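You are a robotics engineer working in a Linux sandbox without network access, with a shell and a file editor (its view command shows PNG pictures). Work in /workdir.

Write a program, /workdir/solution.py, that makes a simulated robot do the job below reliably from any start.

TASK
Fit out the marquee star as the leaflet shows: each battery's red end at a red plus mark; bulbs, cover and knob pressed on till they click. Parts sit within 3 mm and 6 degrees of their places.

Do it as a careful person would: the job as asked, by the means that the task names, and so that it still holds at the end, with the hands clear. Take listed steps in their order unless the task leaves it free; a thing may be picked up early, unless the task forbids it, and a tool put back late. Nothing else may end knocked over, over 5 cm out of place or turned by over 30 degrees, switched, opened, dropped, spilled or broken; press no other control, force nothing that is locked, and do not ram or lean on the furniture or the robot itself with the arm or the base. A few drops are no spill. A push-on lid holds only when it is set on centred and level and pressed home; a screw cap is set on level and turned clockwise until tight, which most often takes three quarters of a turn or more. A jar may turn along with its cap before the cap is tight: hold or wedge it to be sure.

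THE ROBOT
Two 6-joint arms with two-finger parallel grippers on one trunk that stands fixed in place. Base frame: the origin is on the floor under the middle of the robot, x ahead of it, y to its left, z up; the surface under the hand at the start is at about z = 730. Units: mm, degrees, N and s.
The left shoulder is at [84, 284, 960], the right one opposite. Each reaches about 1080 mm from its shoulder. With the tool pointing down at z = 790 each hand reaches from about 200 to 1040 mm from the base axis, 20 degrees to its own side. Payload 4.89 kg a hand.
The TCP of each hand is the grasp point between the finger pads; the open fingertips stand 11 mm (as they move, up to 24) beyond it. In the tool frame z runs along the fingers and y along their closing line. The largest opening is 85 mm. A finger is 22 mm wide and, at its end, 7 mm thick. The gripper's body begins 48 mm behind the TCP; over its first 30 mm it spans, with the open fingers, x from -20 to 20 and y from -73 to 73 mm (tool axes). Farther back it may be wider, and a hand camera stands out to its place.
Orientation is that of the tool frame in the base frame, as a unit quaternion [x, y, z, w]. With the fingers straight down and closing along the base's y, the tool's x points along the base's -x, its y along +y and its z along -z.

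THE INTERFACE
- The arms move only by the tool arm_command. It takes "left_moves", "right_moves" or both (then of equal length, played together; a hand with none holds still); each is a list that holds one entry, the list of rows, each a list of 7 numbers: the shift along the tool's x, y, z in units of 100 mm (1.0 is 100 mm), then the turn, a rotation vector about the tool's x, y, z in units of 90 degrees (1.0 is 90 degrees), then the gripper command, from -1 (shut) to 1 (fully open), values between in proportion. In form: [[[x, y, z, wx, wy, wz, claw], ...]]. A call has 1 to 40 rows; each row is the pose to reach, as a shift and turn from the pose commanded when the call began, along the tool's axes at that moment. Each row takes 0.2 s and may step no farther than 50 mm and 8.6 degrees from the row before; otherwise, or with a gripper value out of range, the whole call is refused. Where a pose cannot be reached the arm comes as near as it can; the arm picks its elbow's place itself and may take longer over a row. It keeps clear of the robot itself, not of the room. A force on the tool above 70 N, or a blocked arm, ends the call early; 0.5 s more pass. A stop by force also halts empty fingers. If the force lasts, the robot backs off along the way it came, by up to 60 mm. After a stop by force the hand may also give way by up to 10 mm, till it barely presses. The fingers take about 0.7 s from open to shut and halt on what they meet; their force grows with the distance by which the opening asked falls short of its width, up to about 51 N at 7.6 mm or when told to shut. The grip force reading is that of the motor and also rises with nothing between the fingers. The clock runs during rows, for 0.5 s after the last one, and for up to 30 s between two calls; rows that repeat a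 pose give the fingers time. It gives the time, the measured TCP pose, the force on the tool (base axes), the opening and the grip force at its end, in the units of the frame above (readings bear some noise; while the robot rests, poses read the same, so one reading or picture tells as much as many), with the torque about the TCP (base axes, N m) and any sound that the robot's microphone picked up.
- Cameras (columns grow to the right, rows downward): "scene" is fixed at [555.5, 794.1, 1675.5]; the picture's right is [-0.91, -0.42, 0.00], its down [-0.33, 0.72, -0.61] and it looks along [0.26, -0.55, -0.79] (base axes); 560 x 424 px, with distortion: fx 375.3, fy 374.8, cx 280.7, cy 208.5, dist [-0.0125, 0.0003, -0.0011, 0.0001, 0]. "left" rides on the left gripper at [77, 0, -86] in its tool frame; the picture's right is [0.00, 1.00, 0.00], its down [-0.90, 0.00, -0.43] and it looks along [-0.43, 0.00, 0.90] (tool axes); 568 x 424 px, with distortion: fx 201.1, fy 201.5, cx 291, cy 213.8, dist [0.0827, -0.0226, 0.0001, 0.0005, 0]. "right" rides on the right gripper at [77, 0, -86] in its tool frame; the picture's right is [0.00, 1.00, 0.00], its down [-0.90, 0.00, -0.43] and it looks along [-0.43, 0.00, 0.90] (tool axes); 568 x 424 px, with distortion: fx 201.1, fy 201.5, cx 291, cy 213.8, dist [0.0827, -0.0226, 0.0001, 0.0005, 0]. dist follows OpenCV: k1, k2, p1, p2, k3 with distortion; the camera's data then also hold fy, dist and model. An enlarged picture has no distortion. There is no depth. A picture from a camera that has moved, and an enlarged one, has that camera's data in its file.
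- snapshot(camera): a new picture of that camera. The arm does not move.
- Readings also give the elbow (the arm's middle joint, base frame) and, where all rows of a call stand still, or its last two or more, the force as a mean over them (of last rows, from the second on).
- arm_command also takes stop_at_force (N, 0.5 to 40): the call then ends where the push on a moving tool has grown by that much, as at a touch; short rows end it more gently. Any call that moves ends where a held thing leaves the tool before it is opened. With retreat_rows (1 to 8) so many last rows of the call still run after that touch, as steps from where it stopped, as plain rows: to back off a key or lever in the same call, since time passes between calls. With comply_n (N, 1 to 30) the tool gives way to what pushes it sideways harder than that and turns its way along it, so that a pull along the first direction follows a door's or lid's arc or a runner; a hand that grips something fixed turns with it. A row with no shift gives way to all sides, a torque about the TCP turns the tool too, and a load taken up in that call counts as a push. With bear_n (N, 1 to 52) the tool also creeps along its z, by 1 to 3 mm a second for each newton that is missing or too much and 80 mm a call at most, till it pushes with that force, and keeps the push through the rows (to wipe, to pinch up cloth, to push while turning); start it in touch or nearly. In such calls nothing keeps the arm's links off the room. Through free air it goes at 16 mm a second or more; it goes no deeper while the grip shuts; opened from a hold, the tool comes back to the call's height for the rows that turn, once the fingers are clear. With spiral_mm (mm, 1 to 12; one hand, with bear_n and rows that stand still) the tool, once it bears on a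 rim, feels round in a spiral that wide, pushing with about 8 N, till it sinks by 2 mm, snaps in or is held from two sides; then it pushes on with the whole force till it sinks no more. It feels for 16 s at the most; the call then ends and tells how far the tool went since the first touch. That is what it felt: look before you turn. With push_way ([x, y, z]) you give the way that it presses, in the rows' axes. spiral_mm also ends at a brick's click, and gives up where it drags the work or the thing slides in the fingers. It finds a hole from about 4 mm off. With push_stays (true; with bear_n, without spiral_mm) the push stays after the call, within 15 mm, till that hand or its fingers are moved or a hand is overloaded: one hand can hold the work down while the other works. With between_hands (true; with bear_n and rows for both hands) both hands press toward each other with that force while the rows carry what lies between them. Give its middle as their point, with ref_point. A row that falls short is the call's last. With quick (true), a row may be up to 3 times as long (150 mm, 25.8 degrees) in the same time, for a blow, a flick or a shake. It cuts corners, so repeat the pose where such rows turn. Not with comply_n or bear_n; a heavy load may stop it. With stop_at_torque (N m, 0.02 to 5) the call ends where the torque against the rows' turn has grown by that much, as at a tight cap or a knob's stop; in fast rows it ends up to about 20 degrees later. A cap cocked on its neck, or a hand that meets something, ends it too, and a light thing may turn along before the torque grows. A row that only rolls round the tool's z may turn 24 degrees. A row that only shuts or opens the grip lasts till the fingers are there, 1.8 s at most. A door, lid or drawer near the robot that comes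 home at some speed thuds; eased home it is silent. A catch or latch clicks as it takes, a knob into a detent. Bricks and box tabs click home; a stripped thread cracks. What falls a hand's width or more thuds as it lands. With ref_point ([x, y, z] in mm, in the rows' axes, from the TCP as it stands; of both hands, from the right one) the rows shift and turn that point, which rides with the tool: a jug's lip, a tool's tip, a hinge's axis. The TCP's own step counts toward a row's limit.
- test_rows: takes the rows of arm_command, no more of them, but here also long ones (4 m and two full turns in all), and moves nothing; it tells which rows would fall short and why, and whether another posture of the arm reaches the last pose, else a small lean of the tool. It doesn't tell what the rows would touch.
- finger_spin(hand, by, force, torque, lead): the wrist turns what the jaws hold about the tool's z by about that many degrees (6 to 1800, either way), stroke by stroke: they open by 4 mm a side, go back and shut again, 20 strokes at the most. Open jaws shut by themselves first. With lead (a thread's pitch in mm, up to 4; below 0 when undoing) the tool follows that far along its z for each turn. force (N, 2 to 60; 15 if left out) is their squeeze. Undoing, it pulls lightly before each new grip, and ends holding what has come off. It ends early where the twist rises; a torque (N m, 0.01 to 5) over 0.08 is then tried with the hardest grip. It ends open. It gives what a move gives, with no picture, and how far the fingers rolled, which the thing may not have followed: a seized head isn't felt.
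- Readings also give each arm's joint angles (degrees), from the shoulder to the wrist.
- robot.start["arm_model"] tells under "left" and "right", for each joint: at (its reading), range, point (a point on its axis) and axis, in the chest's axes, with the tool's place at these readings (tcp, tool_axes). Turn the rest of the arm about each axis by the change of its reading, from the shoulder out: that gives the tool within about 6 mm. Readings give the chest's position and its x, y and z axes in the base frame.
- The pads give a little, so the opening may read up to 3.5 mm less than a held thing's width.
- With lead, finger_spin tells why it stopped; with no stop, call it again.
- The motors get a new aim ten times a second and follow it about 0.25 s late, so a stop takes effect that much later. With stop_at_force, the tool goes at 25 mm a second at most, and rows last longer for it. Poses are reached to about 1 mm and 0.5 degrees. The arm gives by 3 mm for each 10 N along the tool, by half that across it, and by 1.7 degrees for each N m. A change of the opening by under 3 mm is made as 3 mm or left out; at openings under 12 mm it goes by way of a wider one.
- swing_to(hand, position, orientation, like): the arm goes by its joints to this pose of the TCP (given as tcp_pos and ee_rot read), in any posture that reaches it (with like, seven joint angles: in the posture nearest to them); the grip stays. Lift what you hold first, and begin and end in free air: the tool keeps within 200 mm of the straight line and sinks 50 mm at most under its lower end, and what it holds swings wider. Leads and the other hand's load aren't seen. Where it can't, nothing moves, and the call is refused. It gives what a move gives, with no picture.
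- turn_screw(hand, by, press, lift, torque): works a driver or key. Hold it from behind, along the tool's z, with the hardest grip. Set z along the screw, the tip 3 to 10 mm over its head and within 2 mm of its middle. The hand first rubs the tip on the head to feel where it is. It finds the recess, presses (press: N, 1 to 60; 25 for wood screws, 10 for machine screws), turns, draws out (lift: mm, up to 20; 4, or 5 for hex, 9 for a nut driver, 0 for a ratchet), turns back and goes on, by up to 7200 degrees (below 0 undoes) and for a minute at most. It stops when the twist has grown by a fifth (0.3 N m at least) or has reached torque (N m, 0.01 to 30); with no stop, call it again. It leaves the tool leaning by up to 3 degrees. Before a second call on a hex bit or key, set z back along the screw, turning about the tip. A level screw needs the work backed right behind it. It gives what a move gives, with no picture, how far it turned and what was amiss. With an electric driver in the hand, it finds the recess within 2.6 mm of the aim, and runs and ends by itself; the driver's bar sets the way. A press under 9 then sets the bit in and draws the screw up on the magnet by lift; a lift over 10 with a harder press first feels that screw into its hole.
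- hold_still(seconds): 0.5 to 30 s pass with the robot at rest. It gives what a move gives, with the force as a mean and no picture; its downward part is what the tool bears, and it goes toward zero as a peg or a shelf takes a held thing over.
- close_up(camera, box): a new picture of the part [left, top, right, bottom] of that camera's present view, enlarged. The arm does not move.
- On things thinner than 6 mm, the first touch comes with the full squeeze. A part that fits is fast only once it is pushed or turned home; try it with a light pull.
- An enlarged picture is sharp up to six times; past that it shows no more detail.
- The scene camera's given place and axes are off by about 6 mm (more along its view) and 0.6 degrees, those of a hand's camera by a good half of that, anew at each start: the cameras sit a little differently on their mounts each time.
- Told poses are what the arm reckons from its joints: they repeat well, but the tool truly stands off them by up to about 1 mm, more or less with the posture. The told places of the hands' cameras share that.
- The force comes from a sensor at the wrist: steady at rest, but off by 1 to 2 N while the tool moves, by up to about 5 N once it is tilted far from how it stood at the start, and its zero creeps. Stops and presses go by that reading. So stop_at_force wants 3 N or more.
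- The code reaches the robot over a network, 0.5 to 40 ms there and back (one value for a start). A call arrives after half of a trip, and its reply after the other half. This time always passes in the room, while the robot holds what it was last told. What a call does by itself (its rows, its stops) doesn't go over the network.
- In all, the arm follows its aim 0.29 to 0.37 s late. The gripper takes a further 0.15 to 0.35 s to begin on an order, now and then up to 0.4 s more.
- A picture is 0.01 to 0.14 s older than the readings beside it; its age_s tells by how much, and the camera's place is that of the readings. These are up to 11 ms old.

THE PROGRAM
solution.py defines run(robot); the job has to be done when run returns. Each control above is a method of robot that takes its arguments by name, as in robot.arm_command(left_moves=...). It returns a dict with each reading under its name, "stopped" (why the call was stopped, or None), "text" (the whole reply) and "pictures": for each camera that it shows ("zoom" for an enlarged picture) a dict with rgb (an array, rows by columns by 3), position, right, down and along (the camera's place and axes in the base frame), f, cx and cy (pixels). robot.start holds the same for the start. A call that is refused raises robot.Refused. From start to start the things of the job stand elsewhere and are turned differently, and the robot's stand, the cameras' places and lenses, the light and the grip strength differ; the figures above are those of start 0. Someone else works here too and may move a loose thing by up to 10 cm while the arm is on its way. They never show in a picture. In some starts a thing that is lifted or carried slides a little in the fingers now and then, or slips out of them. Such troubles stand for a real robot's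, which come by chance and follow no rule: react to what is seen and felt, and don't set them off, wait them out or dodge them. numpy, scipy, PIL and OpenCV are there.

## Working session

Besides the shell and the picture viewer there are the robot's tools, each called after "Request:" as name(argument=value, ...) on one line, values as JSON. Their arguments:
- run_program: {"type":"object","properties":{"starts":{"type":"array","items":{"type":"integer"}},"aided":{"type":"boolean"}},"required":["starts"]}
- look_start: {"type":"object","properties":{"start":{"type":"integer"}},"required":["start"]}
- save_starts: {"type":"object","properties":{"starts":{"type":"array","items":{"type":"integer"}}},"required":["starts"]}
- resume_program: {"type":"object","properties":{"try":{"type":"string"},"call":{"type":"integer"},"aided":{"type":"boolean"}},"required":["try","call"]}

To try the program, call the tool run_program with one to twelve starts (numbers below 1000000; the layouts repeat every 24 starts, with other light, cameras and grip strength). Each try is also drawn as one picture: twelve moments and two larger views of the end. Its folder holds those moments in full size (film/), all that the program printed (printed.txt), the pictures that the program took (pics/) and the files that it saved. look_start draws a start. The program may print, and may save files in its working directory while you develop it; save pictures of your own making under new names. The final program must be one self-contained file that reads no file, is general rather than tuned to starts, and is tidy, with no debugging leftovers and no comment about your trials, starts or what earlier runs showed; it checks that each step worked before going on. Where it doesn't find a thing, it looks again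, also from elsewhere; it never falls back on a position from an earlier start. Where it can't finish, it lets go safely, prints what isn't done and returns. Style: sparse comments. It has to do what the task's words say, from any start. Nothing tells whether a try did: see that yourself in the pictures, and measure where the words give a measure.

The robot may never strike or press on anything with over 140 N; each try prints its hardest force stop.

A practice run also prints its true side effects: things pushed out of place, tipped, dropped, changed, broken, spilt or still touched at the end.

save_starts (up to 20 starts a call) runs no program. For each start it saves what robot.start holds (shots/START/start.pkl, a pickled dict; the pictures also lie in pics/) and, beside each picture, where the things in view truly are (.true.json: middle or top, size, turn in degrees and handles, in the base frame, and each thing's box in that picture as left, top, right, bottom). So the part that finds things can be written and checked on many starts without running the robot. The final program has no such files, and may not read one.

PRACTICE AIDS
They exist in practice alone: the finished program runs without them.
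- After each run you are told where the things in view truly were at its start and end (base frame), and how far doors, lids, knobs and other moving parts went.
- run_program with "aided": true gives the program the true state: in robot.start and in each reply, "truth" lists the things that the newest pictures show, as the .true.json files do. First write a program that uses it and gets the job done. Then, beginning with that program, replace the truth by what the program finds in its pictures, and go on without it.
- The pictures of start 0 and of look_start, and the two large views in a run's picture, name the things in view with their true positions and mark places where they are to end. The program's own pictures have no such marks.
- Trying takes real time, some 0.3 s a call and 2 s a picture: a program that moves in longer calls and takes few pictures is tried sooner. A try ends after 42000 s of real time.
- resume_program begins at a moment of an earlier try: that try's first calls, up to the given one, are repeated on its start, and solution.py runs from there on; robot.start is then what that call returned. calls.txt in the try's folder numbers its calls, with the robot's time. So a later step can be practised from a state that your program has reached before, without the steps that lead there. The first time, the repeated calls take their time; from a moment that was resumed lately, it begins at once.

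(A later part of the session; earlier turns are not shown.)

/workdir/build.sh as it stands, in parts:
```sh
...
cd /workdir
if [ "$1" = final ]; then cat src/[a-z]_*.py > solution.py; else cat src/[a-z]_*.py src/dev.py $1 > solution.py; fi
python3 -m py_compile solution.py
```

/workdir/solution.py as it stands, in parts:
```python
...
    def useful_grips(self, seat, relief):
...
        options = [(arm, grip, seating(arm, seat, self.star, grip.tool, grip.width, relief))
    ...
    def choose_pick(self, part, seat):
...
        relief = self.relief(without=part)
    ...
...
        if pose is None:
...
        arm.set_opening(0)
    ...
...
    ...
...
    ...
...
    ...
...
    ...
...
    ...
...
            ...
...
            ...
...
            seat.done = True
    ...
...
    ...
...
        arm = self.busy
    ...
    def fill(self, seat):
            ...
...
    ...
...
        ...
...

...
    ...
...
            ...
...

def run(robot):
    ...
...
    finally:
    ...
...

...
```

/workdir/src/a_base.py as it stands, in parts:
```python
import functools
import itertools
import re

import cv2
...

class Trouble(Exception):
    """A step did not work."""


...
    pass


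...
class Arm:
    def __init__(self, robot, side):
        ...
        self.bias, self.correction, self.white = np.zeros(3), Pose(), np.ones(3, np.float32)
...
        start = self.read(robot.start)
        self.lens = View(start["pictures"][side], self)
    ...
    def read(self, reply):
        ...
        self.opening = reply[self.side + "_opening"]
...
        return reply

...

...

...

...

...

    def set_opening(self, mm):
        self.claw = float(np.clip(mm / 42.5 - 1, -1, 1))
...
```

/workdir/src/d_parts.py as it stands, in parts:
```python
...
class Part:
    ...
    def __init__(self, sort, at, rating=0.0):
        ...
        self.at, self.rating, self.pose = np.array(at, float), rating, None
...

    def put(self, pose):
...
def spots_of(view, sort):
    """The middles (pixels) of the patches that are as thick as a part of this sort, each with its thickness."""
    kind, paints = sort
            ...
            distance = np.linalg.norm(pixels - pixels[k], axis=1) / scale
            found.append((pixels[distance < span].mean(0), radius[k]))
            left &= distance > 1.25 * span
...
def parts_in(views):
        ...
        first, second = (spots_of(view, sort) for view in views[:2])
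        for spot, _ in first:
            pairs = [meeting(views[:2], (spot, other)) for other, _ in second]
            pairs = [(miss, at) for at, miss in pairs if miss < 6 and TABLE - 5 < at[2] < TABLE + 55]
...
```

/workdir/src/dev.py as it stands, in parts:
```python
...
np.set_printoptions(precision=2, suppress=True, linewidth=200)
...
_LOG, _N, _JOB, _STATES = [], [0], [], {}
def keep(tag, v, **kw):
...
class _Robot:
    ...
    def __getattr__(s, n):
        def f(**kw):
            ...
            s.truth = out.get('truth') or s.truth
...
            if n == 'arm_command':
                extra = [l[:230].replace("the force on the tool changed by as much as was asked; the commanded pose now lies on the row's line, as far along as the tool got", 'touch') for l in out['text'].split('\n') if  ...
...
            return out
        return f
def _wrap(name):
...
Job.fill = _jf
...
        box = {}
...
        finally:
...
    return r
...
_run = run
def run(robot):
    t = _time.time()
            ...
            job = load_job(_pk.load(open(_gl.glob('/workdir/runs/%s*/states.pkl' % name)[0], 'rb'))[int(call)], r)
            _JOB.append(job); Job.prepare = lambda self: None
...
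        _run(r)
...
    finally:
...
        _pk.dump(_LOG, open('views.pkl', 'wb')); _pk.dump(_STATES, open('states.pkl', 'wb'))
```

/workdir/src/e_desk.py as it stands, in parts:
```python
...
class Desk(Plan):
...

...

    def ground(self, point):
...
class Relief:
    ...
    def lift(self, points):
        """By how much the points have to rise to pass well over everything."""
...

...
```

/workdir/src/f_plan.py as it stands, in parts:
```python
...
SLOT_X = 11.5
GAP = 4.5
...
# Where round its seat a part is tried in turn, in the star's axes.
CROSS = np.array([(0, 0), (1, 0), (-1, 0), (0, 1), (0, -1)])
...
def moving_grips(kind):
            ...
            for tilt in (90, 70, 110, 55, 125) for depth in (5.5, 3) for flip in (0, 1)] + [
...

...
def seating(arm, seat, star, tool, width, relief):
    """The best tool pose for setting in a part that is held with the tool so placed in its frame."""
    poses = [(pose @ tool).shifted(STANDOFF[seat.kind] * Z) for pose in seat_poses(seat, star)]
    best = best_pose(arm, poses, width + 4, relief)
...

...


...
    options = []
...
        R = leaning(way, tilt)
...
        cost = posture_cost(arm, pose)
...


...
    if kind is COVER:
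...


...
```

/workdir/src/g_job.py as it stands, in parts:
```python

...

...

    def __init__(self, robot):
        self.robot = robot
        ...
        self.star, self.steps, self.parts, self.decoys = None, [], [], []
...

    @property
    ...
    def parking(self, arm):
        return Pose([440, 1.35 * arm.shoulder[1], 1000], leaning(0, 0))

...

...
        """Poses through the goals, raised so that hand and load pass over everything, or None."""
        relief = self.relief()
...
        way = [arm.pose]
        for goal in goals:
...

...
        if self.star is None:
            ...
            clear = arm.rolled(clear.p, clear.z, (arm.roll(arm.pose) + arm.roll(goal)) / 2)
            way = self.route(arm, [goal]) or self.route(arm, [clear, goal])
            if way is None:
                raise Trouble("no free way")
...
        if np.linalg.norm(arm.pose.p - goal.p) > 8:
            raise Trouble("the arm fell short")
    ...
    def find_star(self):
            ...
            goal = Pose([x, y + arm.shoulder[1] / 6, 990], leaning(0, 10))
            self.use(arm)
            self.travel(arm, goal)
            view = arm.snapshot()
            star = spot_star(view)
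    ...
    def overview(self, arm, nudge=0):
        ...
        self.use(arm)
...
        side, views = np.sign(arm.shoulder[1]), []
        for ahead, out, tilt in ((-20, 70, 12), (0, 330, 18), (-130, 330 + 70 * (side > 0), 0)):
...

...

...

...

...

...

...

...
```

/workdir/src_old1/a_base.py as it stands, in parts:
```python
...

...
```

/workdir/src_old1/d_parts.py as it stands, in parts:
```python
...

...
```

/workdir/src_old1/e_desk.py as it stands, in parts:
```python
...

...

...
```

```bash
cd /workdir && cp -r src src_old1 && ./py - <<'E'
from sub import sub
s=open('src/g_job.py').read()
a=s.index("    # ------------------------------------------------------------ picking and laying")
head=s[:a].rstrip()+"\n"
open('src/g_job.py','w').write(head)
sub('g','''# ---------------------------------------------------------------- the job

class Job:
''','''# ---------------------------------------------------------------- looking and moving about

class Bench:
    """What is known of the table, and the ways to learn more."""

''')
sub('g','''    # ------------------------------------------------------------ moving about

''','')
sub('g','''    # ------------------------------------------------------------ looking about

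''','')
sub('g','Pose([470, 0.9 * arm.shoulder[1], 960], leaning(0, 0))','Pose([440, 1.35 * arm.shoulder[1], 1000], leaning(0, 0))')
sub('g','''    def route(self, arm, goals, load):
        """Poses through the goals, raised so that hand and load pass over everything, or None."""
        relief = self.relief()
''','''    def route(self, arm, goals):
        """Poses through the goals, raised so that hand and load pass over everything, or None."""
        relief = self.relief()
        load = arm.held(arm.part.kind.solid) if arm.part else np.zeros((0, 3))
''')
sub('g','def travel(self, arm, goal, load=np.zeros((0, 3))):','def travel(self, arm, goal):')
sub('g','self.route(arm, [goal], load) or self.route(arm, [clear, goal], load)','self.route(arm, [goal]) or self.route(arm, [clear, goal])')
sub('g','''        if not arm.go(*way, rest=2):
            raise Trouble(f"stopped on the way: {arm.reply['stopped']}")
''','''        arm.move(*way, rest=2)
''')
sub('g','''        if arm.opening < 80:
            arm.grip(85)
        radius''','''        arm.set_opening(85)
        radius''')
sub('g','''        self.use(arm)
        arm.grip(85)
        side, views''','''        self.use(arm)
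        arm.set_opening(85)
        side, views''')
sub('g','''            spots = [(view.on_level(uv, TABLE + 21)[0], -view.rays(uv)[0, 2], thickness)
                     for view in views for uv, thickness, _ in spots_of(view, sort)
                     if self.desk.top[self.desk.index(view.on_level(uv, TABLE + 2)[0])]]
''','''            spots = [(view.on_level(uv, TABLE + 21)[0], -view.rays(uv)[0, 2], thickness)
                     for view in views for uv, thickness in spots_of(view, sort)
                     if self.desk.top[self.desk.index(view.on_level(uv, TABLE + 2)[0])] and not self.is_seated(view, uv, sort)]
''')
sub('g','''                known += [(self.star(seat.pose.p), 32 / steep) for seat in self.seated() if sort[1][0] in seat.sort[1]]
''','')
sub('g','''    def note(self, views, afresh=False):''','''    def is_seated(self, view, pixel, sort):
        """Whether this spot of paint belongs to a part that is in its place."""
        middles = [(self.star @ seat.pose)(seat.kind.middle) for seat in self.seated() if sort[1][0] in seat.sort[1]]
        return any(np.linalg.norm(np.cross(view.rays(pixel)[0], middle - view.pose.p)) < 17 for middle in middles)

    def note(self, views, afresh=False):''')
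sub('d','''each with its thickness and area."""''','''each with its thickness."""''')
sub('d',''', radius[k], np.sum(distance < 2 * span) / scale ** 2))''',''', radius[k]))''')
sub('d','for spot, *_ in first','for spot, _ in first'); sub('d','for other, *_ in second','for other, _ in second')
s=open('src/g_job.py').read()
a=s.index("    def inspect(self, part):"); b=s.index("    def orient_knob")
s=s[:a]+'''    def inspect(self, part):
        """Measures a part, and its neighbours, from two sides; tells whether it was there."""
        arm = self.nearest_arm(part.at)
        self.use(arm)
        arm.set_opening(85)
        radius = 85 if part.kind is COVER else 65
        ahead = unit((part.at - arm.shoulder) * (1, 1, 0))
        self.travel(arm, self.vantage(arm, part.at, -Z, 185, like=Pose(R=leaning(bearing(ahead), 0))))
        views = [arm.close_up(part.at, radius)]
        spots = [views[0].on_level(uv, part.at[2])[0] for uv, _ in spots_of(views[0], part.sort)
                 if not self.is_seated(views[0], uv, part.sort)]
        if not spots:
            self.parts.remove(part)
            self.note([arm.snapshot()])
            return False
        spot = min(spots, key=lambda spot: np.linalg.norm(spot - part.at))
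        if np.linalg.norm(spot - part.at) > 22:
            part.at, part.pose = spot, None
            views = [arm.close_up(part.at, radius)]
        side = turn(Z, (0, 70, -70, 140)[part.failures % 4]) @ np.cross(ahead, Z)
        self.travel(arm, self.vantage(arm, part.at, turn(side, 32) @ unit(part.at - views[0].pose.p), 185))
        views.append(arm.close_up(part.at, radius))
        self.desk.revise(views)
        found = self.measured(views)
        same = min((p for p in found if p.sort == part.sort), key=lambda p: np.linalg.norm(p.at - part.at), default=None)

        def stays(p):
            return (any(painted_at(view, p.sort, p.at) is not False for view in views)
                    and all(np.hypot(*(p.at - q.at)[:2]) > (30 if p.sort == q.sort else 18) for q in found))

        self.decoys = list(filter(stays, self.decoys + ([] if same else [part])))
        self.parts = [p for p in self.parts if p is not part and stays(p)] + [part if p is same else p for p in found]
        if same is None:
            part.failures += 1
            return False
        part.put(same.pose)
        if part.kind is KNOB:
            self.orient_knob(arm, part, views)
        if part.kind is COVER and part.pose.z[2] < 0:
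            part.put(part.pose @ Pose(2 * COVER.middle, turn(X, 180)))
        return True

    def measured(self, views):
        """The loose parts that both views show whole, with their poses."""
        taken, found = [(self.star @ seat.pose)(seat.kind.middle) for seat in self.seated()], []
        for part in parts_in(views):
            whole = all(view.shows(view.project(part.at + (40 if part.kind is COVER else 17) * BALL)).all() for view in views)
            if whole and all(np.linalg.norm(part.at - at) > 12 for at in taken):
                pose = measure(views, part.sort, part.at)
                if pose and all(np.linalg.norm(pose(part.kind.middle) - at) > 11 for at in taken):
                    part.put(pose)
                    found.append(part)
                    taken.append(part.at)
        return found

'''+s[b:]
a=s.index("    def fetchable(self, seat):")
s=s[:a]+'''    def find(self, sort):
        """A freshly measured part of this sort."""
        nudges = [0, -70, 60]
        for _ in range(14):
            parts = [part for part in self.parts if part.sort == sort]
            if parts:
                self.sought = max(parts, key=lambda p: p.rating - p.failures - np.linalg.norm(p.at - self.star.p) / 200)
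                if self.inspect(self.sought):
                    return self.sought
            elif nudges:
                self.survey(nudges.pop(0))
                self.parts += [p for p in self.decoys if p.sort == sort and p.failures < 4]
                self.decoys = [p for p in self.decoys if p not in self.parts]
        raise Trouble("no such part was found")
'''
open('src/g_job.py','w').write(s)
sub('g','        self.busy = None\n','        self.busy = self.sought = None\n')

sub('e','''    def trim(self, view):
        """A close view shows more exactly where the racks end."""
        ground, valid = self.seen(view, TABLE + RACK_TOP, view.colours.grounds())
        self.racks = self.racks & ~(valid & (ground == 2))
''','''    def revise(self, views):
        """Close views show the racks more exactly."""
        seen = [self.seen(view, TABLE + RACK_TOP, view.colours.grounds()) for view in views]
        wood = np.all([valid & (ground == 1) for ground, valid in seen], 0) & grown(self.boards, -4)
        mat = np.any([valid & (ground == 2) for ground, valid in seen], 0)
        self.racks = (self.racks | grown(grown(wood, -3), 3)) & ~grown(grown(mat, -1), 1)
''')
sub('e','''        return max(0.0, 14 - self.gaps(points)[-1].min())''','''        return max(0.0, 14 - self.gaps(points)[-1].min(), TABLE + 42 - points[:, 2].min())''')
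sub('d','''        self.failures = 0
''','''        self.failures, self.blocked = 0, []
''')
sub('a','''        self.skew, self.claw, self.holding = np.zeros(3), 1.0, None
''','''        self.skew, self.claw, self.clicked = np.zeros(3), 1.0, False
        self.part = self.held = self.width = None
''')
sub('a','''        self.force = np.array(reply[self.side + "_wrist_force"])
''','''        self.clicked |= bool(re.search("heard.*(snap|click)", reply.get("text", "")))
''')
sub('a','import itertools\n','import itertools\nimport re\n')
sub('a','''    def set_opening(self, mm):''','''    def move(self, *goals, **options):
        if not self.go(*goals, **options):
            raise Trouble(self.reply["stopped"])

    def holds(self):
        return self.part is not None and self.opening > self.width - 5

    def set_opening(self, mm):''')
sub('f','''def picking(arm, kind, pose, grip, relief):
    return best_pose(arm, [p @ grip.tool for p in alike(kind, pose)], grip.width + 2 * GAP, relief)
''','''def picking(arm, part, grip, relief):
    """The best tool pose for taking a part, other than those in which the fingers have met something."""
    poses = [pose @ grip.tool for pose in alike(part.kind, part.pose)]
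    poses = [pose for pose in poses if all(angle(pose.z, old.z) > 8 or 8 < angle(pose.y, old.y) < 172 for old in part.blocked)]
    return best_pose(arm, poses, min(85, grip.width + 2 * GAP), relief)


def fingering(arm, point, relief):
    """A tool pose in which the shut fingertips rest on the point, or None."""
    options = []
    for tilt, way in itertools.product((0, 15, 25, 35, 45), range(0, 360, 15)):
        R = leaning(way, tilt)
        pose = Pose(point - R @ (10 * (tilt > 0), 0, fingertip(0) - 0.4 * (tilt > 0)), R)
        cost = posture_cost(arm, pose)
        if cost is not None:
            options.append((cost + tilt / 30 + angle(pose.y, arm.pose.y) / 100, len(options), pose))
    return next((pose for _, _, pose in sorted(options) if relief.room(arm_points(arm, pose, 0)) > 3), None)


def squared(kind, held):
    """A part's pose in the tool's frame once the pads have squared it between them."""
    R = axes_from(held.z * (1, 0, 1), Z if kind is BATTERY else np.cross(Y, held.z))
    if kind is COVER:
        R = min((R @ turn(Z, spin) for spin in (0, 90, 180, 270)), key=lambda R: angle(R[:, 0], held.x))
    return Pose(held(kind.middle) * (1, 0, 1) - R @ kind.middle, R)
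''')
sub('f','''        Grip(width, 11, tilt, 5, cost=0.5) for tilt in (0, 20, 35)]''','''        Grip(width, 11, tilt, 5, cost=0.5) for tilt in (0, 20, 35)] + [Grip(width, 8, 145, 4, flip, 1) for flip in (0, 1)]''')
sub('f','''def standoff(kind):
    """How far above its seat a part is let go."""
    return {BULB: 2.8, BATTERY: 3.4, KNOB: 5.0, COVER: 3.5}[kind]


''','')
sub('f','standoff(seat.kind)','STANDOFF[seat.kind]')
sub('f','''GAP = 4.5
''','''GAP = 4.5
# How far above its seat a part is clear of it, and how far above it the part is let go.
ENTRY = {BULB: 12.5, BATTERY: 10.5, KNOB: 15.5, COVER: 10.5}
STANDOFF = {BULB: 2.8, BATTERY: 3.4, KNOB: 4.5, COVER: 3.2}
''')
E
cat > src/h_job.py <<'E'


# ---------------------------------------------------------------- the job

class Job(Bench):
    def useful_grips(self, seat, relief):
        """The arms and grips that can fill the seat, the cheapest first."""
        options = [(arm, grip, seating(arm, seat, self.star, grip.tool, grip.width, relief))
                   for arm in self.arms for grip in seating_grips(seat.kind)]
        options = sorted(((best[0] + grip.cost, arm, grip) for arm, grip, best in options if best), key=lambda option: option[0])
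        if not options:
            raise Trouble("its place is out of reach")
        return [(cost - options[0][0], arm, grip) for cost, arm, grip in options]

    def choose_pick(self, part, seat):
        """The arm, grip and tool pose to take a part with, and whether it can go straight to its seat; or None."""
        relief = self.relief(without=part)
        options = [(cost, arm, grip, True) for cost, arm, grip in self.useful_grips(seat, relief)]
        options += [(3.5 + grip.cost, arm, grip, False) for arm in self.arms for grip in moving_grips(part.kind)]
        least, best = np.inf, None
        for cost, arm, grip, direct in options:
            cost += 0.5 * (arm is not self.busy)
            pick = cost - 8 < least and picking(arm, part, grip, relief)
            if pick and pick[1] > -2 and cost + pick[0] < least:
                least, best = cost + pick[0], (arm, grip, pick[2], direct)
        return best

    def touch(self, arm, point, reach):
        """Brings the shut fingertips down on the point; tells how far above it they met something, or None."""
        pose = fingering(arm, point, self.relief())
        if pose is None:
            raise Trouble("the fingertips cannot get at it")
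        arm.set_opening(0)
        self.travel(arm, pose.shifted(22 * Z))
        arm.move(pose.shifted(10 * Z), rest=0)
        if not arm.go(pose.shifted(-reach * Z), step=2, stop_at_force=4):
            return arm.pose.p[2] - pose.p[2]

    def drag(self, part):
        """Draws a hemmed-in part toward free ground under the shut fingertips."""
        relief, solid = self.relief(without=part), part.pose(part.kind.solid)
        sides = solid[solid[:, 2] > solid[:, 2].min() + 6]
        inland = ndimage.distance_transform_edt(self.desk.top) * self.desk.cell
        arm = self.nearest_arm(part.at)

        def promise(way):
            room = sum(np.clip(relief.room(sides + s * way), -5, 17) for s in (6, 14, 22, 30))
            return room + min(inland[self.desk.index(part.at + 40 * way)], 60) + 5 * way @ unit(arm.shoulder - part.at)

        way = max((heading(degrees) for degrees in range(0, 360, 15)), key=promise)
        self.use(arm)
        if self.touch(arm, np.append(part.at[:2], solid[:, 2].max()), 6) is not None:
            arm.bear(4, [arm.pose.shifted(s * way) for s in range(0, 27, 2)])
        arm.rise(40)
        part.at, part.pose, part.blocked = part.at + 18 * way, None, []

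    def pick(self, arm, part, grip, tool):
        self.use(arm)
        arm.set_opening(grip.width + 2 * GAP)
        self.travel(arm, tool.shifted(34 * Z))
        view = arm.close_up(part.at, 55 if part.kind is COVER else 36)
        pose, agreed = refine([view], part.sort, part.pose, [1.5, 1.5, 0.4, 1, 1, 2])
        shift = pose(part.kind.middle) - part.at
        if agreed < 0.5 or np.linalg.norm(shift) > 4:
            raise Trouble("it is not where it was")
        tool = tool.shifted(shift)
        part.put(part.pose.shifted(shift))
        arm.move(tool.shifted(32 * Z))
        if not arm.go(tool, step=5, stop_at_force=6) and np.linalg.norm(arm.pose.p - tool.p) > 1.5:
            part.blocked.append(tool)
            raise Trouble("the fingers met something")
        held = squared(part.kind, arm.pose.inv() @ part.pose)
        arm.grip(0 if grip.width < 20 else grip.width - 9)
        if not grip.width - 5 < arm.opening < grip.width + 3:
            arm.grip(grip.width + 2 * GAP)
            raise Trouble("the grip missed")
        self.parts.remove(part)
        arm.part, arm.held, arm.width, part.blocked = part, held, grip.width, []
        arm.move(arm.pose.shifted(25 * Z), step=8)

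    def check_hold(self, arm):
        """Measures how the part sits in the fingers; tells whether that worked."""
        if not arm.holds():
            raise Trouble("it slipped out")
        part, kind = arm.part, arm.part.kind
        view = arm.close_up((arm.pose @ arm.held)(kind.middle), 48 if kind is COVER else 32)
        mask, tool = view.colours.mask(part.paints), view.tool
        about, back = arm.held @ Pose(kind.middle), Pose(-kind.middle)

        def body(x):
            return (tool @ nudged(about, x) @ back)(kind.body)

        def fitted(start, spread):
            outline = part_outline(view, part.sort)
            x = fit_outlines([outline], lambda x: [body(x)], spread, (3, 1.5, 1, 0.6), start=start)
            return x, agreement([outline])

        x, agreed = fitted(None, [1.2, 0.3, 1.2, 0.3, 3, 0.3])
        if agreed < 0.85 or np.linalg.norm(x[:3]) > 1.5 or abs(x[4]) > 3:
            slides = [np.array([dx, 0, dz, 0, pitch, 0.0])
                      for dx in (-8, -4, 0, 4, 8) for dz in (-4, 0, 4, 8) for pitch in range(-30, 31, 10)]
            slides.sort(key=lambda slide: -overlap(view, mask, body(slide)))
            fits = [fitted(start, [8, 0.3, 8, 0.3, 30, 0.3]) for start in [x] + slides[:2]]
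            x, agreed = max([(x, agreed + 0.03)] + fits, key=lambda fit: fit[1])
        if agreed > 0.5:
            arm.held = nudged(about, x) @ back
        return agreed > 0.5

    def release(self, arm, gap):
        arm.grip(max(arm.opening + 3.5, arm.width + 2 * gap))
        arm.part.put(arm.pose @ arm.held)
        self.parts.append(arm.part)
        arm.part = None
        arm.go(arm.pose.shifted(8 * Z), arm.pose.shifted(33 * Z), step=6, rest=0)

    def free_spots(self, arm, relief):
        """Bare, level spots on the table, each with its cost, the cheapest first."""
        desk = self.desk
        flat = (relief.heights[0] == TABLE + BOARD_TOP * desk.boards) & grown(grown(desk.bare, 1), -1)
        flat &= grown(desk.boards, -2) | ~grown(desk.boards, 2)
        free = ndimage.distance_transform_edt(flat) * desk.cell - {COVER: 22, BATTERY: 8}.get(arm.part.kind, 0)
        inland = ndimage.distance_transform_edt(desk.top) * desk.cell
        cost = (np.maximum(0, 45 - free) * 8 + np.maximum(0, 110 - inland) * 4 + np.linalg.norm(desk.xy - arm.pose.p[:2], axis=2) / 2
                + np.abs(desk.xy[..., 1] - self.star.p[1]) / 3 + desk.xy[..., 0] / 4) / 100
        cost, spots = np.where((free > 24) & (inland > 45), cost, np.inf)[::8, ::8].ravel(), desk.xy[::8, ::8].reshape(-1, 2)
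        return [(cost[k], np.append(spots[k], desk.ground(spots[k]))) for k in np.argsort(cost)[:250] if np.isfinite(cost[k])]

    def choose_rest(self, arm, seat):
        """The tool pose for laying the held part down, if possible so that it can be taken from there to its seat."""
        kind, relief, tool = arm.part.kind, self.relief(), arm.held.inv()
        useful = self.useful_grips(seat, relief)[:4] if seat else []
        stances = {COVER: (True,), KNOB: (True, False)}.get(kind, (False,))
        least, best = np.inf, None
        for base, spot in self.free_spots(arm, relief):
            if base - 16 > least:
                break
            for yaw, upright in itertools.product(range(0, 360, 20), stances):
                rest = resting(kind, spot, yaw, upright)
                drop = best_pose(arm, [rest @ tool, rest @ Pose(R=turn(Z, 180)) @ tool], arm.width + 8, relief)
                if drop and drop[1] > 0:
                    takes = [(best_pose(other, [rest @ grip.tool], grip.width + 2 * GAP, relief), extra + 0.5 * (other is not arm))
                             for extra, other, grip in useful]
                    cost = base + drop[0] + min((take[0] + extra for take, extra in takes if take and take[1] > 2), default=5 if seat else -8)
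                    if cost < least:
                        least, best = cost, drop[2]
        if best is None:
            spots = self.free_spots(arm, relief)
            points = np.vstack([arm.held(kind.solid), hand_points(round(arm.width))]) @ arm.pose.R.T
            poses = (Pose(spot - points[:, 2].min() * Z, arm.pose.R) for _, spot in spots)
            best = next(filter(arm.reaches, poses), None)
        if best is None:
            raise Trouble("there is no spot to lay it down")
        return best

    def lay_down(self, arm, seat=None):
        goal = self.choose_rest(arm, seat)
        self.travel(arm, goal.shifted(24 * Z))
        sure = self.check_hold(arm)
        solid = (goal @ arm.held)(arm.part.kind.solid)
        goal = goal.shifted((self.desk.ground(solid.mean(0)) - solid[:, 2].min()) * Z)
        arm.move(goal.shifted((6 if sure else 22) * Z), step=8, rest=0)
        arm.go(goal.shifted(-5 * Z), step=1.5, stop_at_force=3)
        arm.part.rating = max(arm.part.rating, 0) + 2
        self.release(arm, 4)

    def set_in(self, arm, seat):
        """Brings the held part to its seat and lets go of it there; tells whether it went in."""
        kind = seat.kind
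        for search in (SEARCH[kind][:1], SEARCH[kind][:1], SEARCH[kind], SEARCH[kind]):
            best = seating(arm, seat, self.star, arm.held.inv(), arm.width, self.relief())
            if best is None:
                return False
            planned = best[2].shifted(-STANDOFF[kind] * Z)
            place = self.star.inv() @ planned @ arm.held
            lookout = planned.shifted(48 * Z)
            aside = lookout.shifted(-(35 if kind is COVER else 15) * unit(lookout.x * (1, 1, 0)))
            self.travel(arm, aside if arm.reaches(aside) else lookout)
            if not self.check_hold(arm):
                return False
            if not self.track_star(arm.close_up(self.star(seat.pose.p), 75), [(arm.pose @ arm.held)(p) for p in kind.pieces]):
                raise StarMoved("the star is not where it was")
            home = self.star @ place @ arm.held.inv()
            if angle(home.z, planned.z) > 5 or np.linalg.norm(home.p - planned.p) > 6:
                continue
            arm.move(home.shifted(40 * Z), home.shifted((ENTRY[kind] + 3) * Z), step=10)
            arm.clicked = False
            for miss in search:
                aim = home.shifted(self.star.R @ (*miss, 0))
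                arm.move(aim.shifted(ENTRY[kind] * Z), step=3, rest=2)
                arm.go(aim.shifted((STANDOFF[kind] - 0.5) * Z), step=1.5, rest=2, stop_at_force=6)
                if not arm.holds():
                    raise Trouble("it slipped out")
                if arm.pose.p[2] - home.p[2] < STANDOFF[kind] + 2:
                    self.release(arm, 2)
                    return True
                arm.move(arm.pose.shifted(4 * Z), rest=0)
            arm.move(arm.pose.shifted(20 * Z), step=10, rest=0)
        return False

    def press(self, arm, part, seat):
        """Presses a part home with the shut fingertips, and makes sure of its height and of the click."""
        top = self.star(seat.pose.p * (1, 1, 0) + seat.pose(seat.kind.body)[:, 2].max() * Z)
        self.parts.remove(part)
        try:
            height = self.touch(arm, top, 6)
            if height is None or not -2.5 < height < 4.5:
                raise Trouble("it does not sit on its place")
            for force in (8,) if seat.kind is BATTERY else (24, 36, 50):
                if not arm.clicked or seat.kind is BATTERY:
                    sunk = arm.pose.p[2]
                    arm.bear(force, [arm.pose] * 6)
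                    height -= sunk - arm.pose.p[2]
            if abs(height) > 2.3 or not (arm.clicked or seat.kind is BATTERY):
                raise Trouble("it did not go home")
            seat.done = True
            arm.rise(40)
        finally:
            if not seat.done:
                self.parts.append(part)

    def on_seat(self, part, seat):
        place = self.star @ seat.pose
        square = seat.kind is not COVER or abs(part.pose.x @ place.x) > 0.995
        return np.linalg.norm(part.pose.p - place.p) < 3.5 and angle(part.pose.z, place.z) < 12 and square

    def advance(self, seat):
        """Takes a part one stage nearer to the seat."""
        part = self.find(seat.sort)
        if self.on_seat(part, seat) and part.failures % 3:
            return self.press(self.busy, part, seat)
        choice = self.choose_pick(part, seat)
        if choice is None or len(part.blocked) > 2:
            return self.drag(part)
        arm, grip, tool, direct = choice
        self.pick(arm, part, grip, tool)
        if direct and self.set_in(arm, seat):
            self.press(arm, part, seat)
        else:
            self.lay_down(arm, seat)

    def recover(self):
        """Gets the working hand empty and into free air."""
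        arm = self.busy
        if arm.part:
            arm.command([arm.pose] * 3)
        if arm.part and not arm.holds():
            part, arm.part = arm.part, None
            part.at, part.pose, part.rating = np.append((arm.pose @ arm.held).p[:2], TABLE + 21), None, 2
            self.parts.append(part)
        arm.rise(40)
        if arm.part:
            self.lay_down(arm)

    def fill(self, seat):
        for _ in range(10):
            try:
                if self.busy.part:
                    self.recover()
                self.advance(seat)
            except (Trouble, self.robot.Refused) as trouble:
                print(f"{seat.name}: {trouble}")
                self.mend(trouble)
            if seat.done:
                return

    def mend(self, trouble):
        if self.sought:
            self.sought.failures += 1
        try:
            self.recover()
            if isinstance(trouble, StarMoved):
                self.find_star()
        except (Trouble, self.robot.Refused) as trouble:
            print(f"while recovering: {trouble}")

    def review(self):
        """Looks whether every part that can be seen is still in its place."""
        middle = self.star([-30, 0, 30])
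        arm = self.nearest_arm(middle)
        self.use(arm)
        arm.set_opening(85)
        self.travel(arm, self.vantage(arm, middle, -Z, 270, offs=(24,)))
        view = arm.close_up(middle, 160)
        for seat in self.seated():
            if seat.kind is not BATTERY:
                patch = silhouette(view, [(self.star @ seat.pose)(lathe([(7, seat.kind.body[:, 2].max() - 3)]))]) & view.colours.free
                seat.done = not patch.any() or view.colours.mask(seat.sort[1])[patch].mean() > 0.3

    def work(self):
        self.prepare()
        for _ in range(2):
            for step in self.steps:
                for seat in 2 * step:
                    if not seat.done:
                        self.fill(seat)
                if not all(seat.done for seat in step):
                    return
            self.review()
            if len(self.seated()) == len(self.seats):
                return

    def withdraw(self):
        """Puts down what the hand still holds and takes it away from the table."""
        for act in (self.recover, self.recover, lambda: self.travel(self.busy, self.parking(self.busy))):
            try:
                act()
            except (Trouble, self.robot.Refused) as trouble:
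                print(f"while withdrawing: {trouble}")


def run(robot):
    job = Job(robot)
    try:
        job.work()
    except (Trouble, robot.Refused) as trouble:
        print(f"stopped: {trouble}")
    finally:
        job.withdraw()
    missing = [seat.name for seat in job.seats if not seat.done] if job.steps else ["everything"]
    print("not done: " + ", ".join(missing) if missing else "The star is fitted out.")
E
./py - <<'E'
from sub import sub
sub('a','''class Trouble(Exception):
    """A step did not work."""
''','''class Trouble(Exception):
    """A step did not work."""


class StarMoved(Trouble):
    pass
''')
sub('a','''    def holds(self):''','''    def rise(self, mm):
        self.go(self.pose.shifted(mm * Z), step=10, rest=0)

    def bear(self, force, poses):
        self.command(poses, bear_n=force, push_way=list(map(float, -Z @ self.pose.R)))

    def holds(self):''')
s=open('src/dev.py').read()
a=s.index("            if n == 'arm_command':"); b=s.index("            return out")
s=s[:a]+'''            if n == 'arm_command':
                extra = [l[:230].replace("the force on the tool changed by as much as was asked; the commanded pose now lies on the row's line, as far along as the tool got", 'touch') for l in out['text'].split('\\n') if l and not l.startswith(('t:', 'left_', 'right_', 'chest', 'left joints', 'right joints', 'truth'))]
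                fr = _sys._getframe(1); arm = fr.f_locals['self']
                while fr.f_code.co_name in ('command', 'go', 'grip', 'move', 'rise', 'bear', 'travel'): fr = fr.f_back
                name, L = fr.f_code.co_name, fr.f_locals
                p = np.array(out[arm.side + '_tcp_pos']) + arm.bias + arm.skew; F = np.array(out[arm.side + '_wrist_force'])
                ref = {'set_in': 'home', 'pick': 'tool', 'touch': 'pose', 'lay_down': 'goal'}.get(name)
                if 'stop_at_force' in kw and ref: log('    [%d] %s %s F%s %s' % (_N[0], name, np.round(p - L[ref].p, 1), F, [e for e in extra if not e.endswith('touch')] or ''))
                elif 'bear_n' in kw: log('    [%d] bear %s h %.1f F%s %s' % (_N[0], kw['bear_n'], L.get('height', 0) - (L.get('sunk', p[2]) - p[2]), F, extra or ''))
                elif extra or out['stopped']: log('    [%d] t=%.0f %s %s' % (_N[0], out['t'], name, extra))
'''+s[b:]
s=s.replace("print('==","log('==").replace("_SETTLE = False\n","""_F = open('log.txt', 'w') if 'runs' in _os.getcwd() else _sys.stdout
_print = print
def log(*a): _print(*a, file=_F, flush=True)
def print(*a): log('  !!', '[%d v%d]' % (_N[0], len(_LOG)), *a); _print(str(a[0])[:90])
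""").replace("        if _SETTLE: print('      settle', self.pose.p - p0.p, Rotation.from_matrix(p0.R.T @ self.pose.R).as_rotvec(degrees=True))\n","")
s=s.replace("s.t = out.get('t')","s.t = out.get('t') or s.__dict__.get('t')")
s=s.replace("_run = run\n",'''def _after(name, f):
    old = getattr(Job, name)
    def g(self, *a, **k):
        box = {}
        def prof(fr, ev, arg):
            if ev == 'return' and fr.f_code is old.__code__: box.update(fr.f_locals)
            return prof if fr.f_code is old.__code__ else None
        def tr(fr, ev, arg):
            if fr.f_code is old.__code__: fr.f_trace_lines = False; return prof
        prev = _sys.gettrace(); _sys.settrace(tr); r = None
        try: r = old(self, *a, **k); return r
        finally:
            _sys.settrace(prev)
            try: log('  %s v%d' % (name, len(_LOG)), *f(self, box, r))
            except Exception as e: log('  %s ?' % name, repr(e)[:50])
    setattr(Job, name, g)
R1 = lambda v: np.round(v, 1)
_after('check_hold', lambda s, L, r: (R1(L['x']), R1(L['agreed'] * 100), L['arm'].opening))
_after('choose_pick', lambda s, L, r: (L['part'].at.round(), L['part'].pose.z, r and (r[0].side, r[3], r[2].z, R1(L['least']), R1(L['relief'].room(arm_points(r[0], r[2], r[1].width + 9))))))
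_after('pick', lambda s, L, r: (R1(L['shift']), R1(L['agreed'] * 100), L['arm'].opening))
_after('track_star', lambda s, L, r: (R1(L['x']), R1(agreement(L['outlines']) * 100), sum(o.agreed for o in L['outlines'])))
_after('choose_rest', lambda s, L, r: (r.p.round(), r.z, R1(L['least'])))
_after('drag', lambda s, L, r: (L['way'],))
_after('calibrate', lambda s, L, r: (L['arm'].side, R1(L['agreed'] * 100), L['arm'].bias, L['arm'].white, len(L['views'])))
_insp = Job.inspect
def _ins(self, part):
    at = part.at.round(); r = _insp(self, part)
    if not r: log('  inspect v%d FAILED' % len(_LOG), part.paints, at)
    return r
Job.inspect = _ins
_adv = Job.advance
def _ja(self, seat):
    _STATES[_N[0]] = dump_job(self); return _adv(self, seat)
Job.advance = _ja
_run = run
''')
s=s.replace("            _JOB.append(job); Job.prepare = lambda self: None\n            job.work()\n        else: _run(r)","            _JOB.append(job); Job.prepare = lambda self: None\n            Job.__init__ = lambda self, robot: (self.__dict__.update(job.__dict__), _JOB.__setitem__(0, self)) and None\n        _run(r)")
s=s.replace("except Exception: print(_tb.format_exc()[-900:])","except Exception: log(_tb.format_exc()); _print(_tb.format_exc()[-500:])")
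s=s.replace("print('real', round(_time.time() - t), 'cpu', round(_time.process_time()), 'views', len(_LOG), 'calls', _N[0], 'sim', r.__dict__.get('t'))","print('real %d cpu %d views %d' % (_time.time() - t, _time.process_time(), len(_LOG)))")
open('src/dev.py','w').write(s)
E
./build.sh; tail -32 src/dev.py
```

```text
_after('choose_pick', lambda s, L, r: (L['part'].at.round(), L['part'].pose.z, r and (r[0].side, r[3], r[2].z, R1(L['least']), R1(L['relief'].room(arm_points(r[0], r[2], r[1].width + 9))))))
_after('pick', lambda s, L, r: (R1(L['shift']), R1(L['agreed'] * 100), L['arm'].opening))
_after('track_star', lambda s, L, r: (R1(L['x']), R1(agreement(L['outlines']) * 100), sum(o.agreed for o in L['outlines'])))
_after('choose_rest', lambda s, L, r: (r.p.round(), r.z, R1(L['least'])))
_after('drag', lambda s, L, r: (L['way'],))
_after('calibrate', lambda s, L, r: (L['arm'].side, R1(L['agreed'] * 100), L['arm'].bias, L['arm'].white, len(L['views'])))
_insp = Job.inspect
def _ins(self, part):
    at = part.at.round(); r = _insp(self, part)
    if not r: log('  inspect v%d FAILED' % len(_LOG), part.paints, at)
    return r
Job.inspect = _ins
_adv = Job.advance
def _ja(self, seat):
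    _STATES[_N[0]] = dump_job(self); return _adv(self, seat)
Job.advance = _ja
_run = run
def run(robot):
    t = _time.time()
    r = _Robot(robot)
    try:
        if robot.start['t'] > 1:
            name, call = open('/workdir/resume.txt').read().split()
            _N[0] = int(call)
            job = load_job(_pk.load(open(_gl.glob('/workdir/runs/%s*/states.pkl' % name)[0], 'rb'))[int(call)], r)
            _JOB.append(job); Job.prepare = lambda self: None
            Job.__init__ = lambda self, robot: (self.__dict__.update(job.__dict__), _JOB.__setitem__(0, self)) and None
        _run(r)
    except Exception: log(_tb.format_exc()); _print(_tb.format_exc()[-500:])
    finally:
        print('real %d cpu %d views %d' % (_time.time() - t, _time.process_time(), len(_LOG)))
        _pk.dump(_LOG, open('views.pkl', 'wb')); _pk.dump(_STATES, open('states.pkl', 'wb'))
```

```bash
cd /workdir && ./py - <<'E'
from sub import sub
sub('h','''                if not arm.clicked or seat.kind is BATTERY:
                    sunk = arm.pose.p[2]
                    arm.bear(force, [arm.pose] * 6)
                    height -= sunk - arm.pose.p[2]
            if abs(height) > 2.3 or not (arm.clicked or seat.kind is BATTERY):
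                raise Trouble("it did not go home")
            seat.done = True
            arm.rise(40)
''','''                before = arm.pose.p[2]
                arm.bear(force, [arm.pose] * 6)
                height += arm.pose.p[2] - before
                if height < 2.5 if seat.kind is BATTERY else any(hand.clicked for hand in self.arms):
                    seat.done = True
                    return arm.rise(40)
            raise Trouble("it did not go home")
''')
sub('h','''            arm.clicked = False
''','')
sub('h','''    def fill(self, seat):
''','''    def fill(self, seat):
        for arm in self.arms:
            arm.clicked = False
''')
sub('dev',"L.get('sunk', p[2])","L.get('before', p[2])")
E
./build.sh
```

```text
(no output)
```

Request:
run_program(starts=[0,3])

```text
start 0: the program ran to its end; ended at 1866 s after 1316 calls; force stops 0; side effects: none; picture: runs/017_start0/film.png
truly, at the start (base frame, mm): marquee star middle [799.0, 100.0, 747.0], turned -90.0 degrees; star battery middle [699.0, -145.0, 750.0], turned -90.0 degrees; star battery middle [699.0, -250.0, 750.0], turned -90.0 degrees; marquee bulb middle [861.0, -367.0, 744.0], turned -36.0 degrees; marquee bulb middle [831.0, 485.0, 753.0], turned -111.0 degrees; marquee bulb middle [785.0, -135.0, 758.0], turned -90.0 degrees; marquee bulb middle [906.0, 545.0, 753.0], turned -37.0 degrees; marquee bulb middle [865.0, -135.0, 758.0], turned -90.0 degrees; marquee bulb middle [740.0, 413.0, 753.0], turned -111.0 degrees; marquee bulb middle [784.0, -265.0, 753.0], turned 46.0 degrees; marquee bulb middle [741.0, 622.0, 744.0], turned 125.0 degrees; marquee bulb middle [979.0, -325.0, 744.0], turned -6.0 degrees; marquee bulb middle [740.0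, 367.0, 753.0], turned 149.0 degrees; marquee bulb middle [884.0, 221.0, 744.0], turned 60.0 degrees; battery cover middle [665.0, 344.0, 748.0], turned 25.0 degrees; dimmer knob middle [627.0, 267.0, 741.0], turned 125.0 degrees
truly, at the end (base frame, mm): marquee star middle [799.0, 100.0, 747.0], turned -90.0 degrees; marquee bulb middle [812.0, 100.0, 761.0], turned 91.0 degrees; marquee bulb middle [862.0, 99.0, 761.0], turned 74.0 degrees; marquee bulb middle [827.0, 52.0, 761.0], turned -137.0 degrees; marquee bulb middle [731.0, 41.0, 761.0], turned 81.0 degrees; marquee bulb middle [771.0, 129.0, 761.0], turned 175.0 degrees; marquee bulb middle [827.0, 147.0, 761.0], turned 139.0 degrees; marquee bulb middle [912.0, 99.0, 761.0], turned 90.0 degrees; marquee bulb middle [842.0, 4.0, 761.0], turned 23.0 degrees; marquee bulb middle [771.0, 70.0, 761.0], turned -75.0 degrees; marquee bulb middle [731.0, 159.0, 761.0], turned 48.0 degrees; marquee bulb middle [843.0, 195.0, 761.0], turned -151.0 degrees; battery cover middle [672.0, 135.0, 762.0], turned 90.0 degrees; dimmer knob middle [764.0, 220.0, 741.0], turned -70.0 degrees; jute bag middle [211.0, 668.0, 655.0]
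outer red bulb: no such part was found
outer red bulb: no such part was found
outer red bulb: no such part was found
outer red bulb: no such part was found
outer red bulb: no such part was found
outer red bulb: no such part was found
outer red bulb: no such part was found
outer red bulb: no such part was found
outer red bulb: no such part was found
outer red bulb: no such part was found
outer red bulb: the arm fell short
not done: knob
real 2368 cpu 176 views 505

start 3: the program ran to its end; ended at 1584 s after 1424 calls; force stops 0; side effects: none; picture: runs/017_start3/film.png
truly, at the start (base frame, mm): marquee star middle [799.0, 50.0, 747.0], turned -90.0 degrees; star battery middle [693.0, -197.0, 750.0], turned -94.0 degrees; star battery middle [686.0, -302.0, 750.0], turned -94.0 degrees; marquee bulb middle [849.0, -438.0, 744.0], turned -86.0 degrees; marquee bulb middle [749.0, 420.0, 753.0], turned -44.0 degrees; marquee bulb middle [816.0, -207.0, 753.0], turned 167.0 degrees; marquee bulb middle [613.0, 356.0, 744.0], turned -179.0 degrees; marquee bulb middle [948.0, -133.0, 744.0], turned -1.0 degrees; marquee bulb middle [736.0, 336.0, 753.0], turned -72.0 degrees; marquee bulb middle [809.0, -262.0, 753.0], turned 179.0 degrees; marquee bulb middle [839.0, 526.0, 745.0], turned -175.0 degrees; marquee bulb middle [1017.0, -360.0, 744.0], turned -46.0 degrees; marquee bulb middle [784.0, 338.0, 753.0], turned -92.0 degrees; marquee bulb middle [882.0, 228.0, 753.0], turned -144.0 degrees; battery cover middle [642.0, 276.0, 745.0], turned -105.0 degrees; dimmer knob middle [822.0, 254.0, 748.0], turned 18.0 degrees
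truly, at the end (base frame, mm): marquee star middle [800.0, 50.0, 747.0], turned -90.0 degrees; star battery middle [693.0, -197.0, 750.0], turned -94.0 degrees; star battery middle [686.0, -302.0, 750.0], turned -94.0 degrees; marquee bulb middle [812.0, 50.0, 761.0], turned -167.0 degrees; marquee bulb middle [748.0, 167.0, 744.0], turned 170.0 degrees; marquee bulb middle [828.0, 3.0, 761.0], turned 137.0 degrees; marquee bulb middle [772.0, 21.0, 761.0], turned -116.0 degrees; marquee bulb middle [772.0, 80.0, 761.0], turned 90.0 degrees; marquee bulb middle [843.0, 145.0, 761.0], turned 54.0 degrees; marquee bulb middle [862.0, 50.0, 761.0], turned 90.0 degrees; marquee bulb middle [843.0, -45.0, 761.0], turned 174.0 degrees; marquee bulb middle [1017.0, -360.0, 744.0], turned -46.0 degrees; marquee bulb middle [731.0, 109.0, 761.0], turned 126.0 degrees; marquee bulb middle [827.0, 98.0, 761.0], turned 139.0 degrees; battery cover middle [642.0, 276.0, 745.0], turned -105.0 degrees; dimmer knob middle [822.0, 254.0, 748.0], turned 18.0 degrees
inner purple bulb: it is not where it was
inner purple bulb: the fingertips cannot get at it
outer red bulb: no such part was found
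outer red bulb: no such part was found
outer red bulb: no such part was found
outer red bulb: no such part was found
outer red bulb: no such part was found
outer red bulb: no such part was found
outer red bulb: no such part was found
outer red bulb: no such part was found
outer red bulb: no such part was found
outer purple bulb: the fingertips cannot get at it
outer purple bulb: the fingertips cannot get at it
outer purple bulb: no place to look from
outer purple bulb: the fingertips cannot get at it
outer purple bulb: no place to look from
outer purple bulb: no place to look from
outer purple bulb: no place to look from
outer purple bulb: no place to look from
outer purple bulb: no place to look from
outer purple bulb: no place to look from
outer red bulb: no such part was found
outer red bulb: no such part was found
outer red bulb: no such part was found
outer red bulb: no such part was found
outer red bulb: no such part was found
outer red bulb: no such part was found
outer red bulb: no such part was found
outer red bulb: no such part was found
outer red bulb: no such part was found
outer red bulb: no such part was found
outer purple bulb: no place to look from
outer purple bulb: no place to look from
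outer purple bulb: no place to look from
outer purple bulb: no place to look from
outer purple bulb: no place to look from
outer purple bulb: no place to look from
outer purple bulb: no place to look from
outer purple bulb: no place to look from
outer purple bulb: no place to look from
outer purple bulb: no place to look from
not done: outer red bulb, outer purple bulb, far battery, near battery, knob, cover
real 2307 cpu 161 views 682
```

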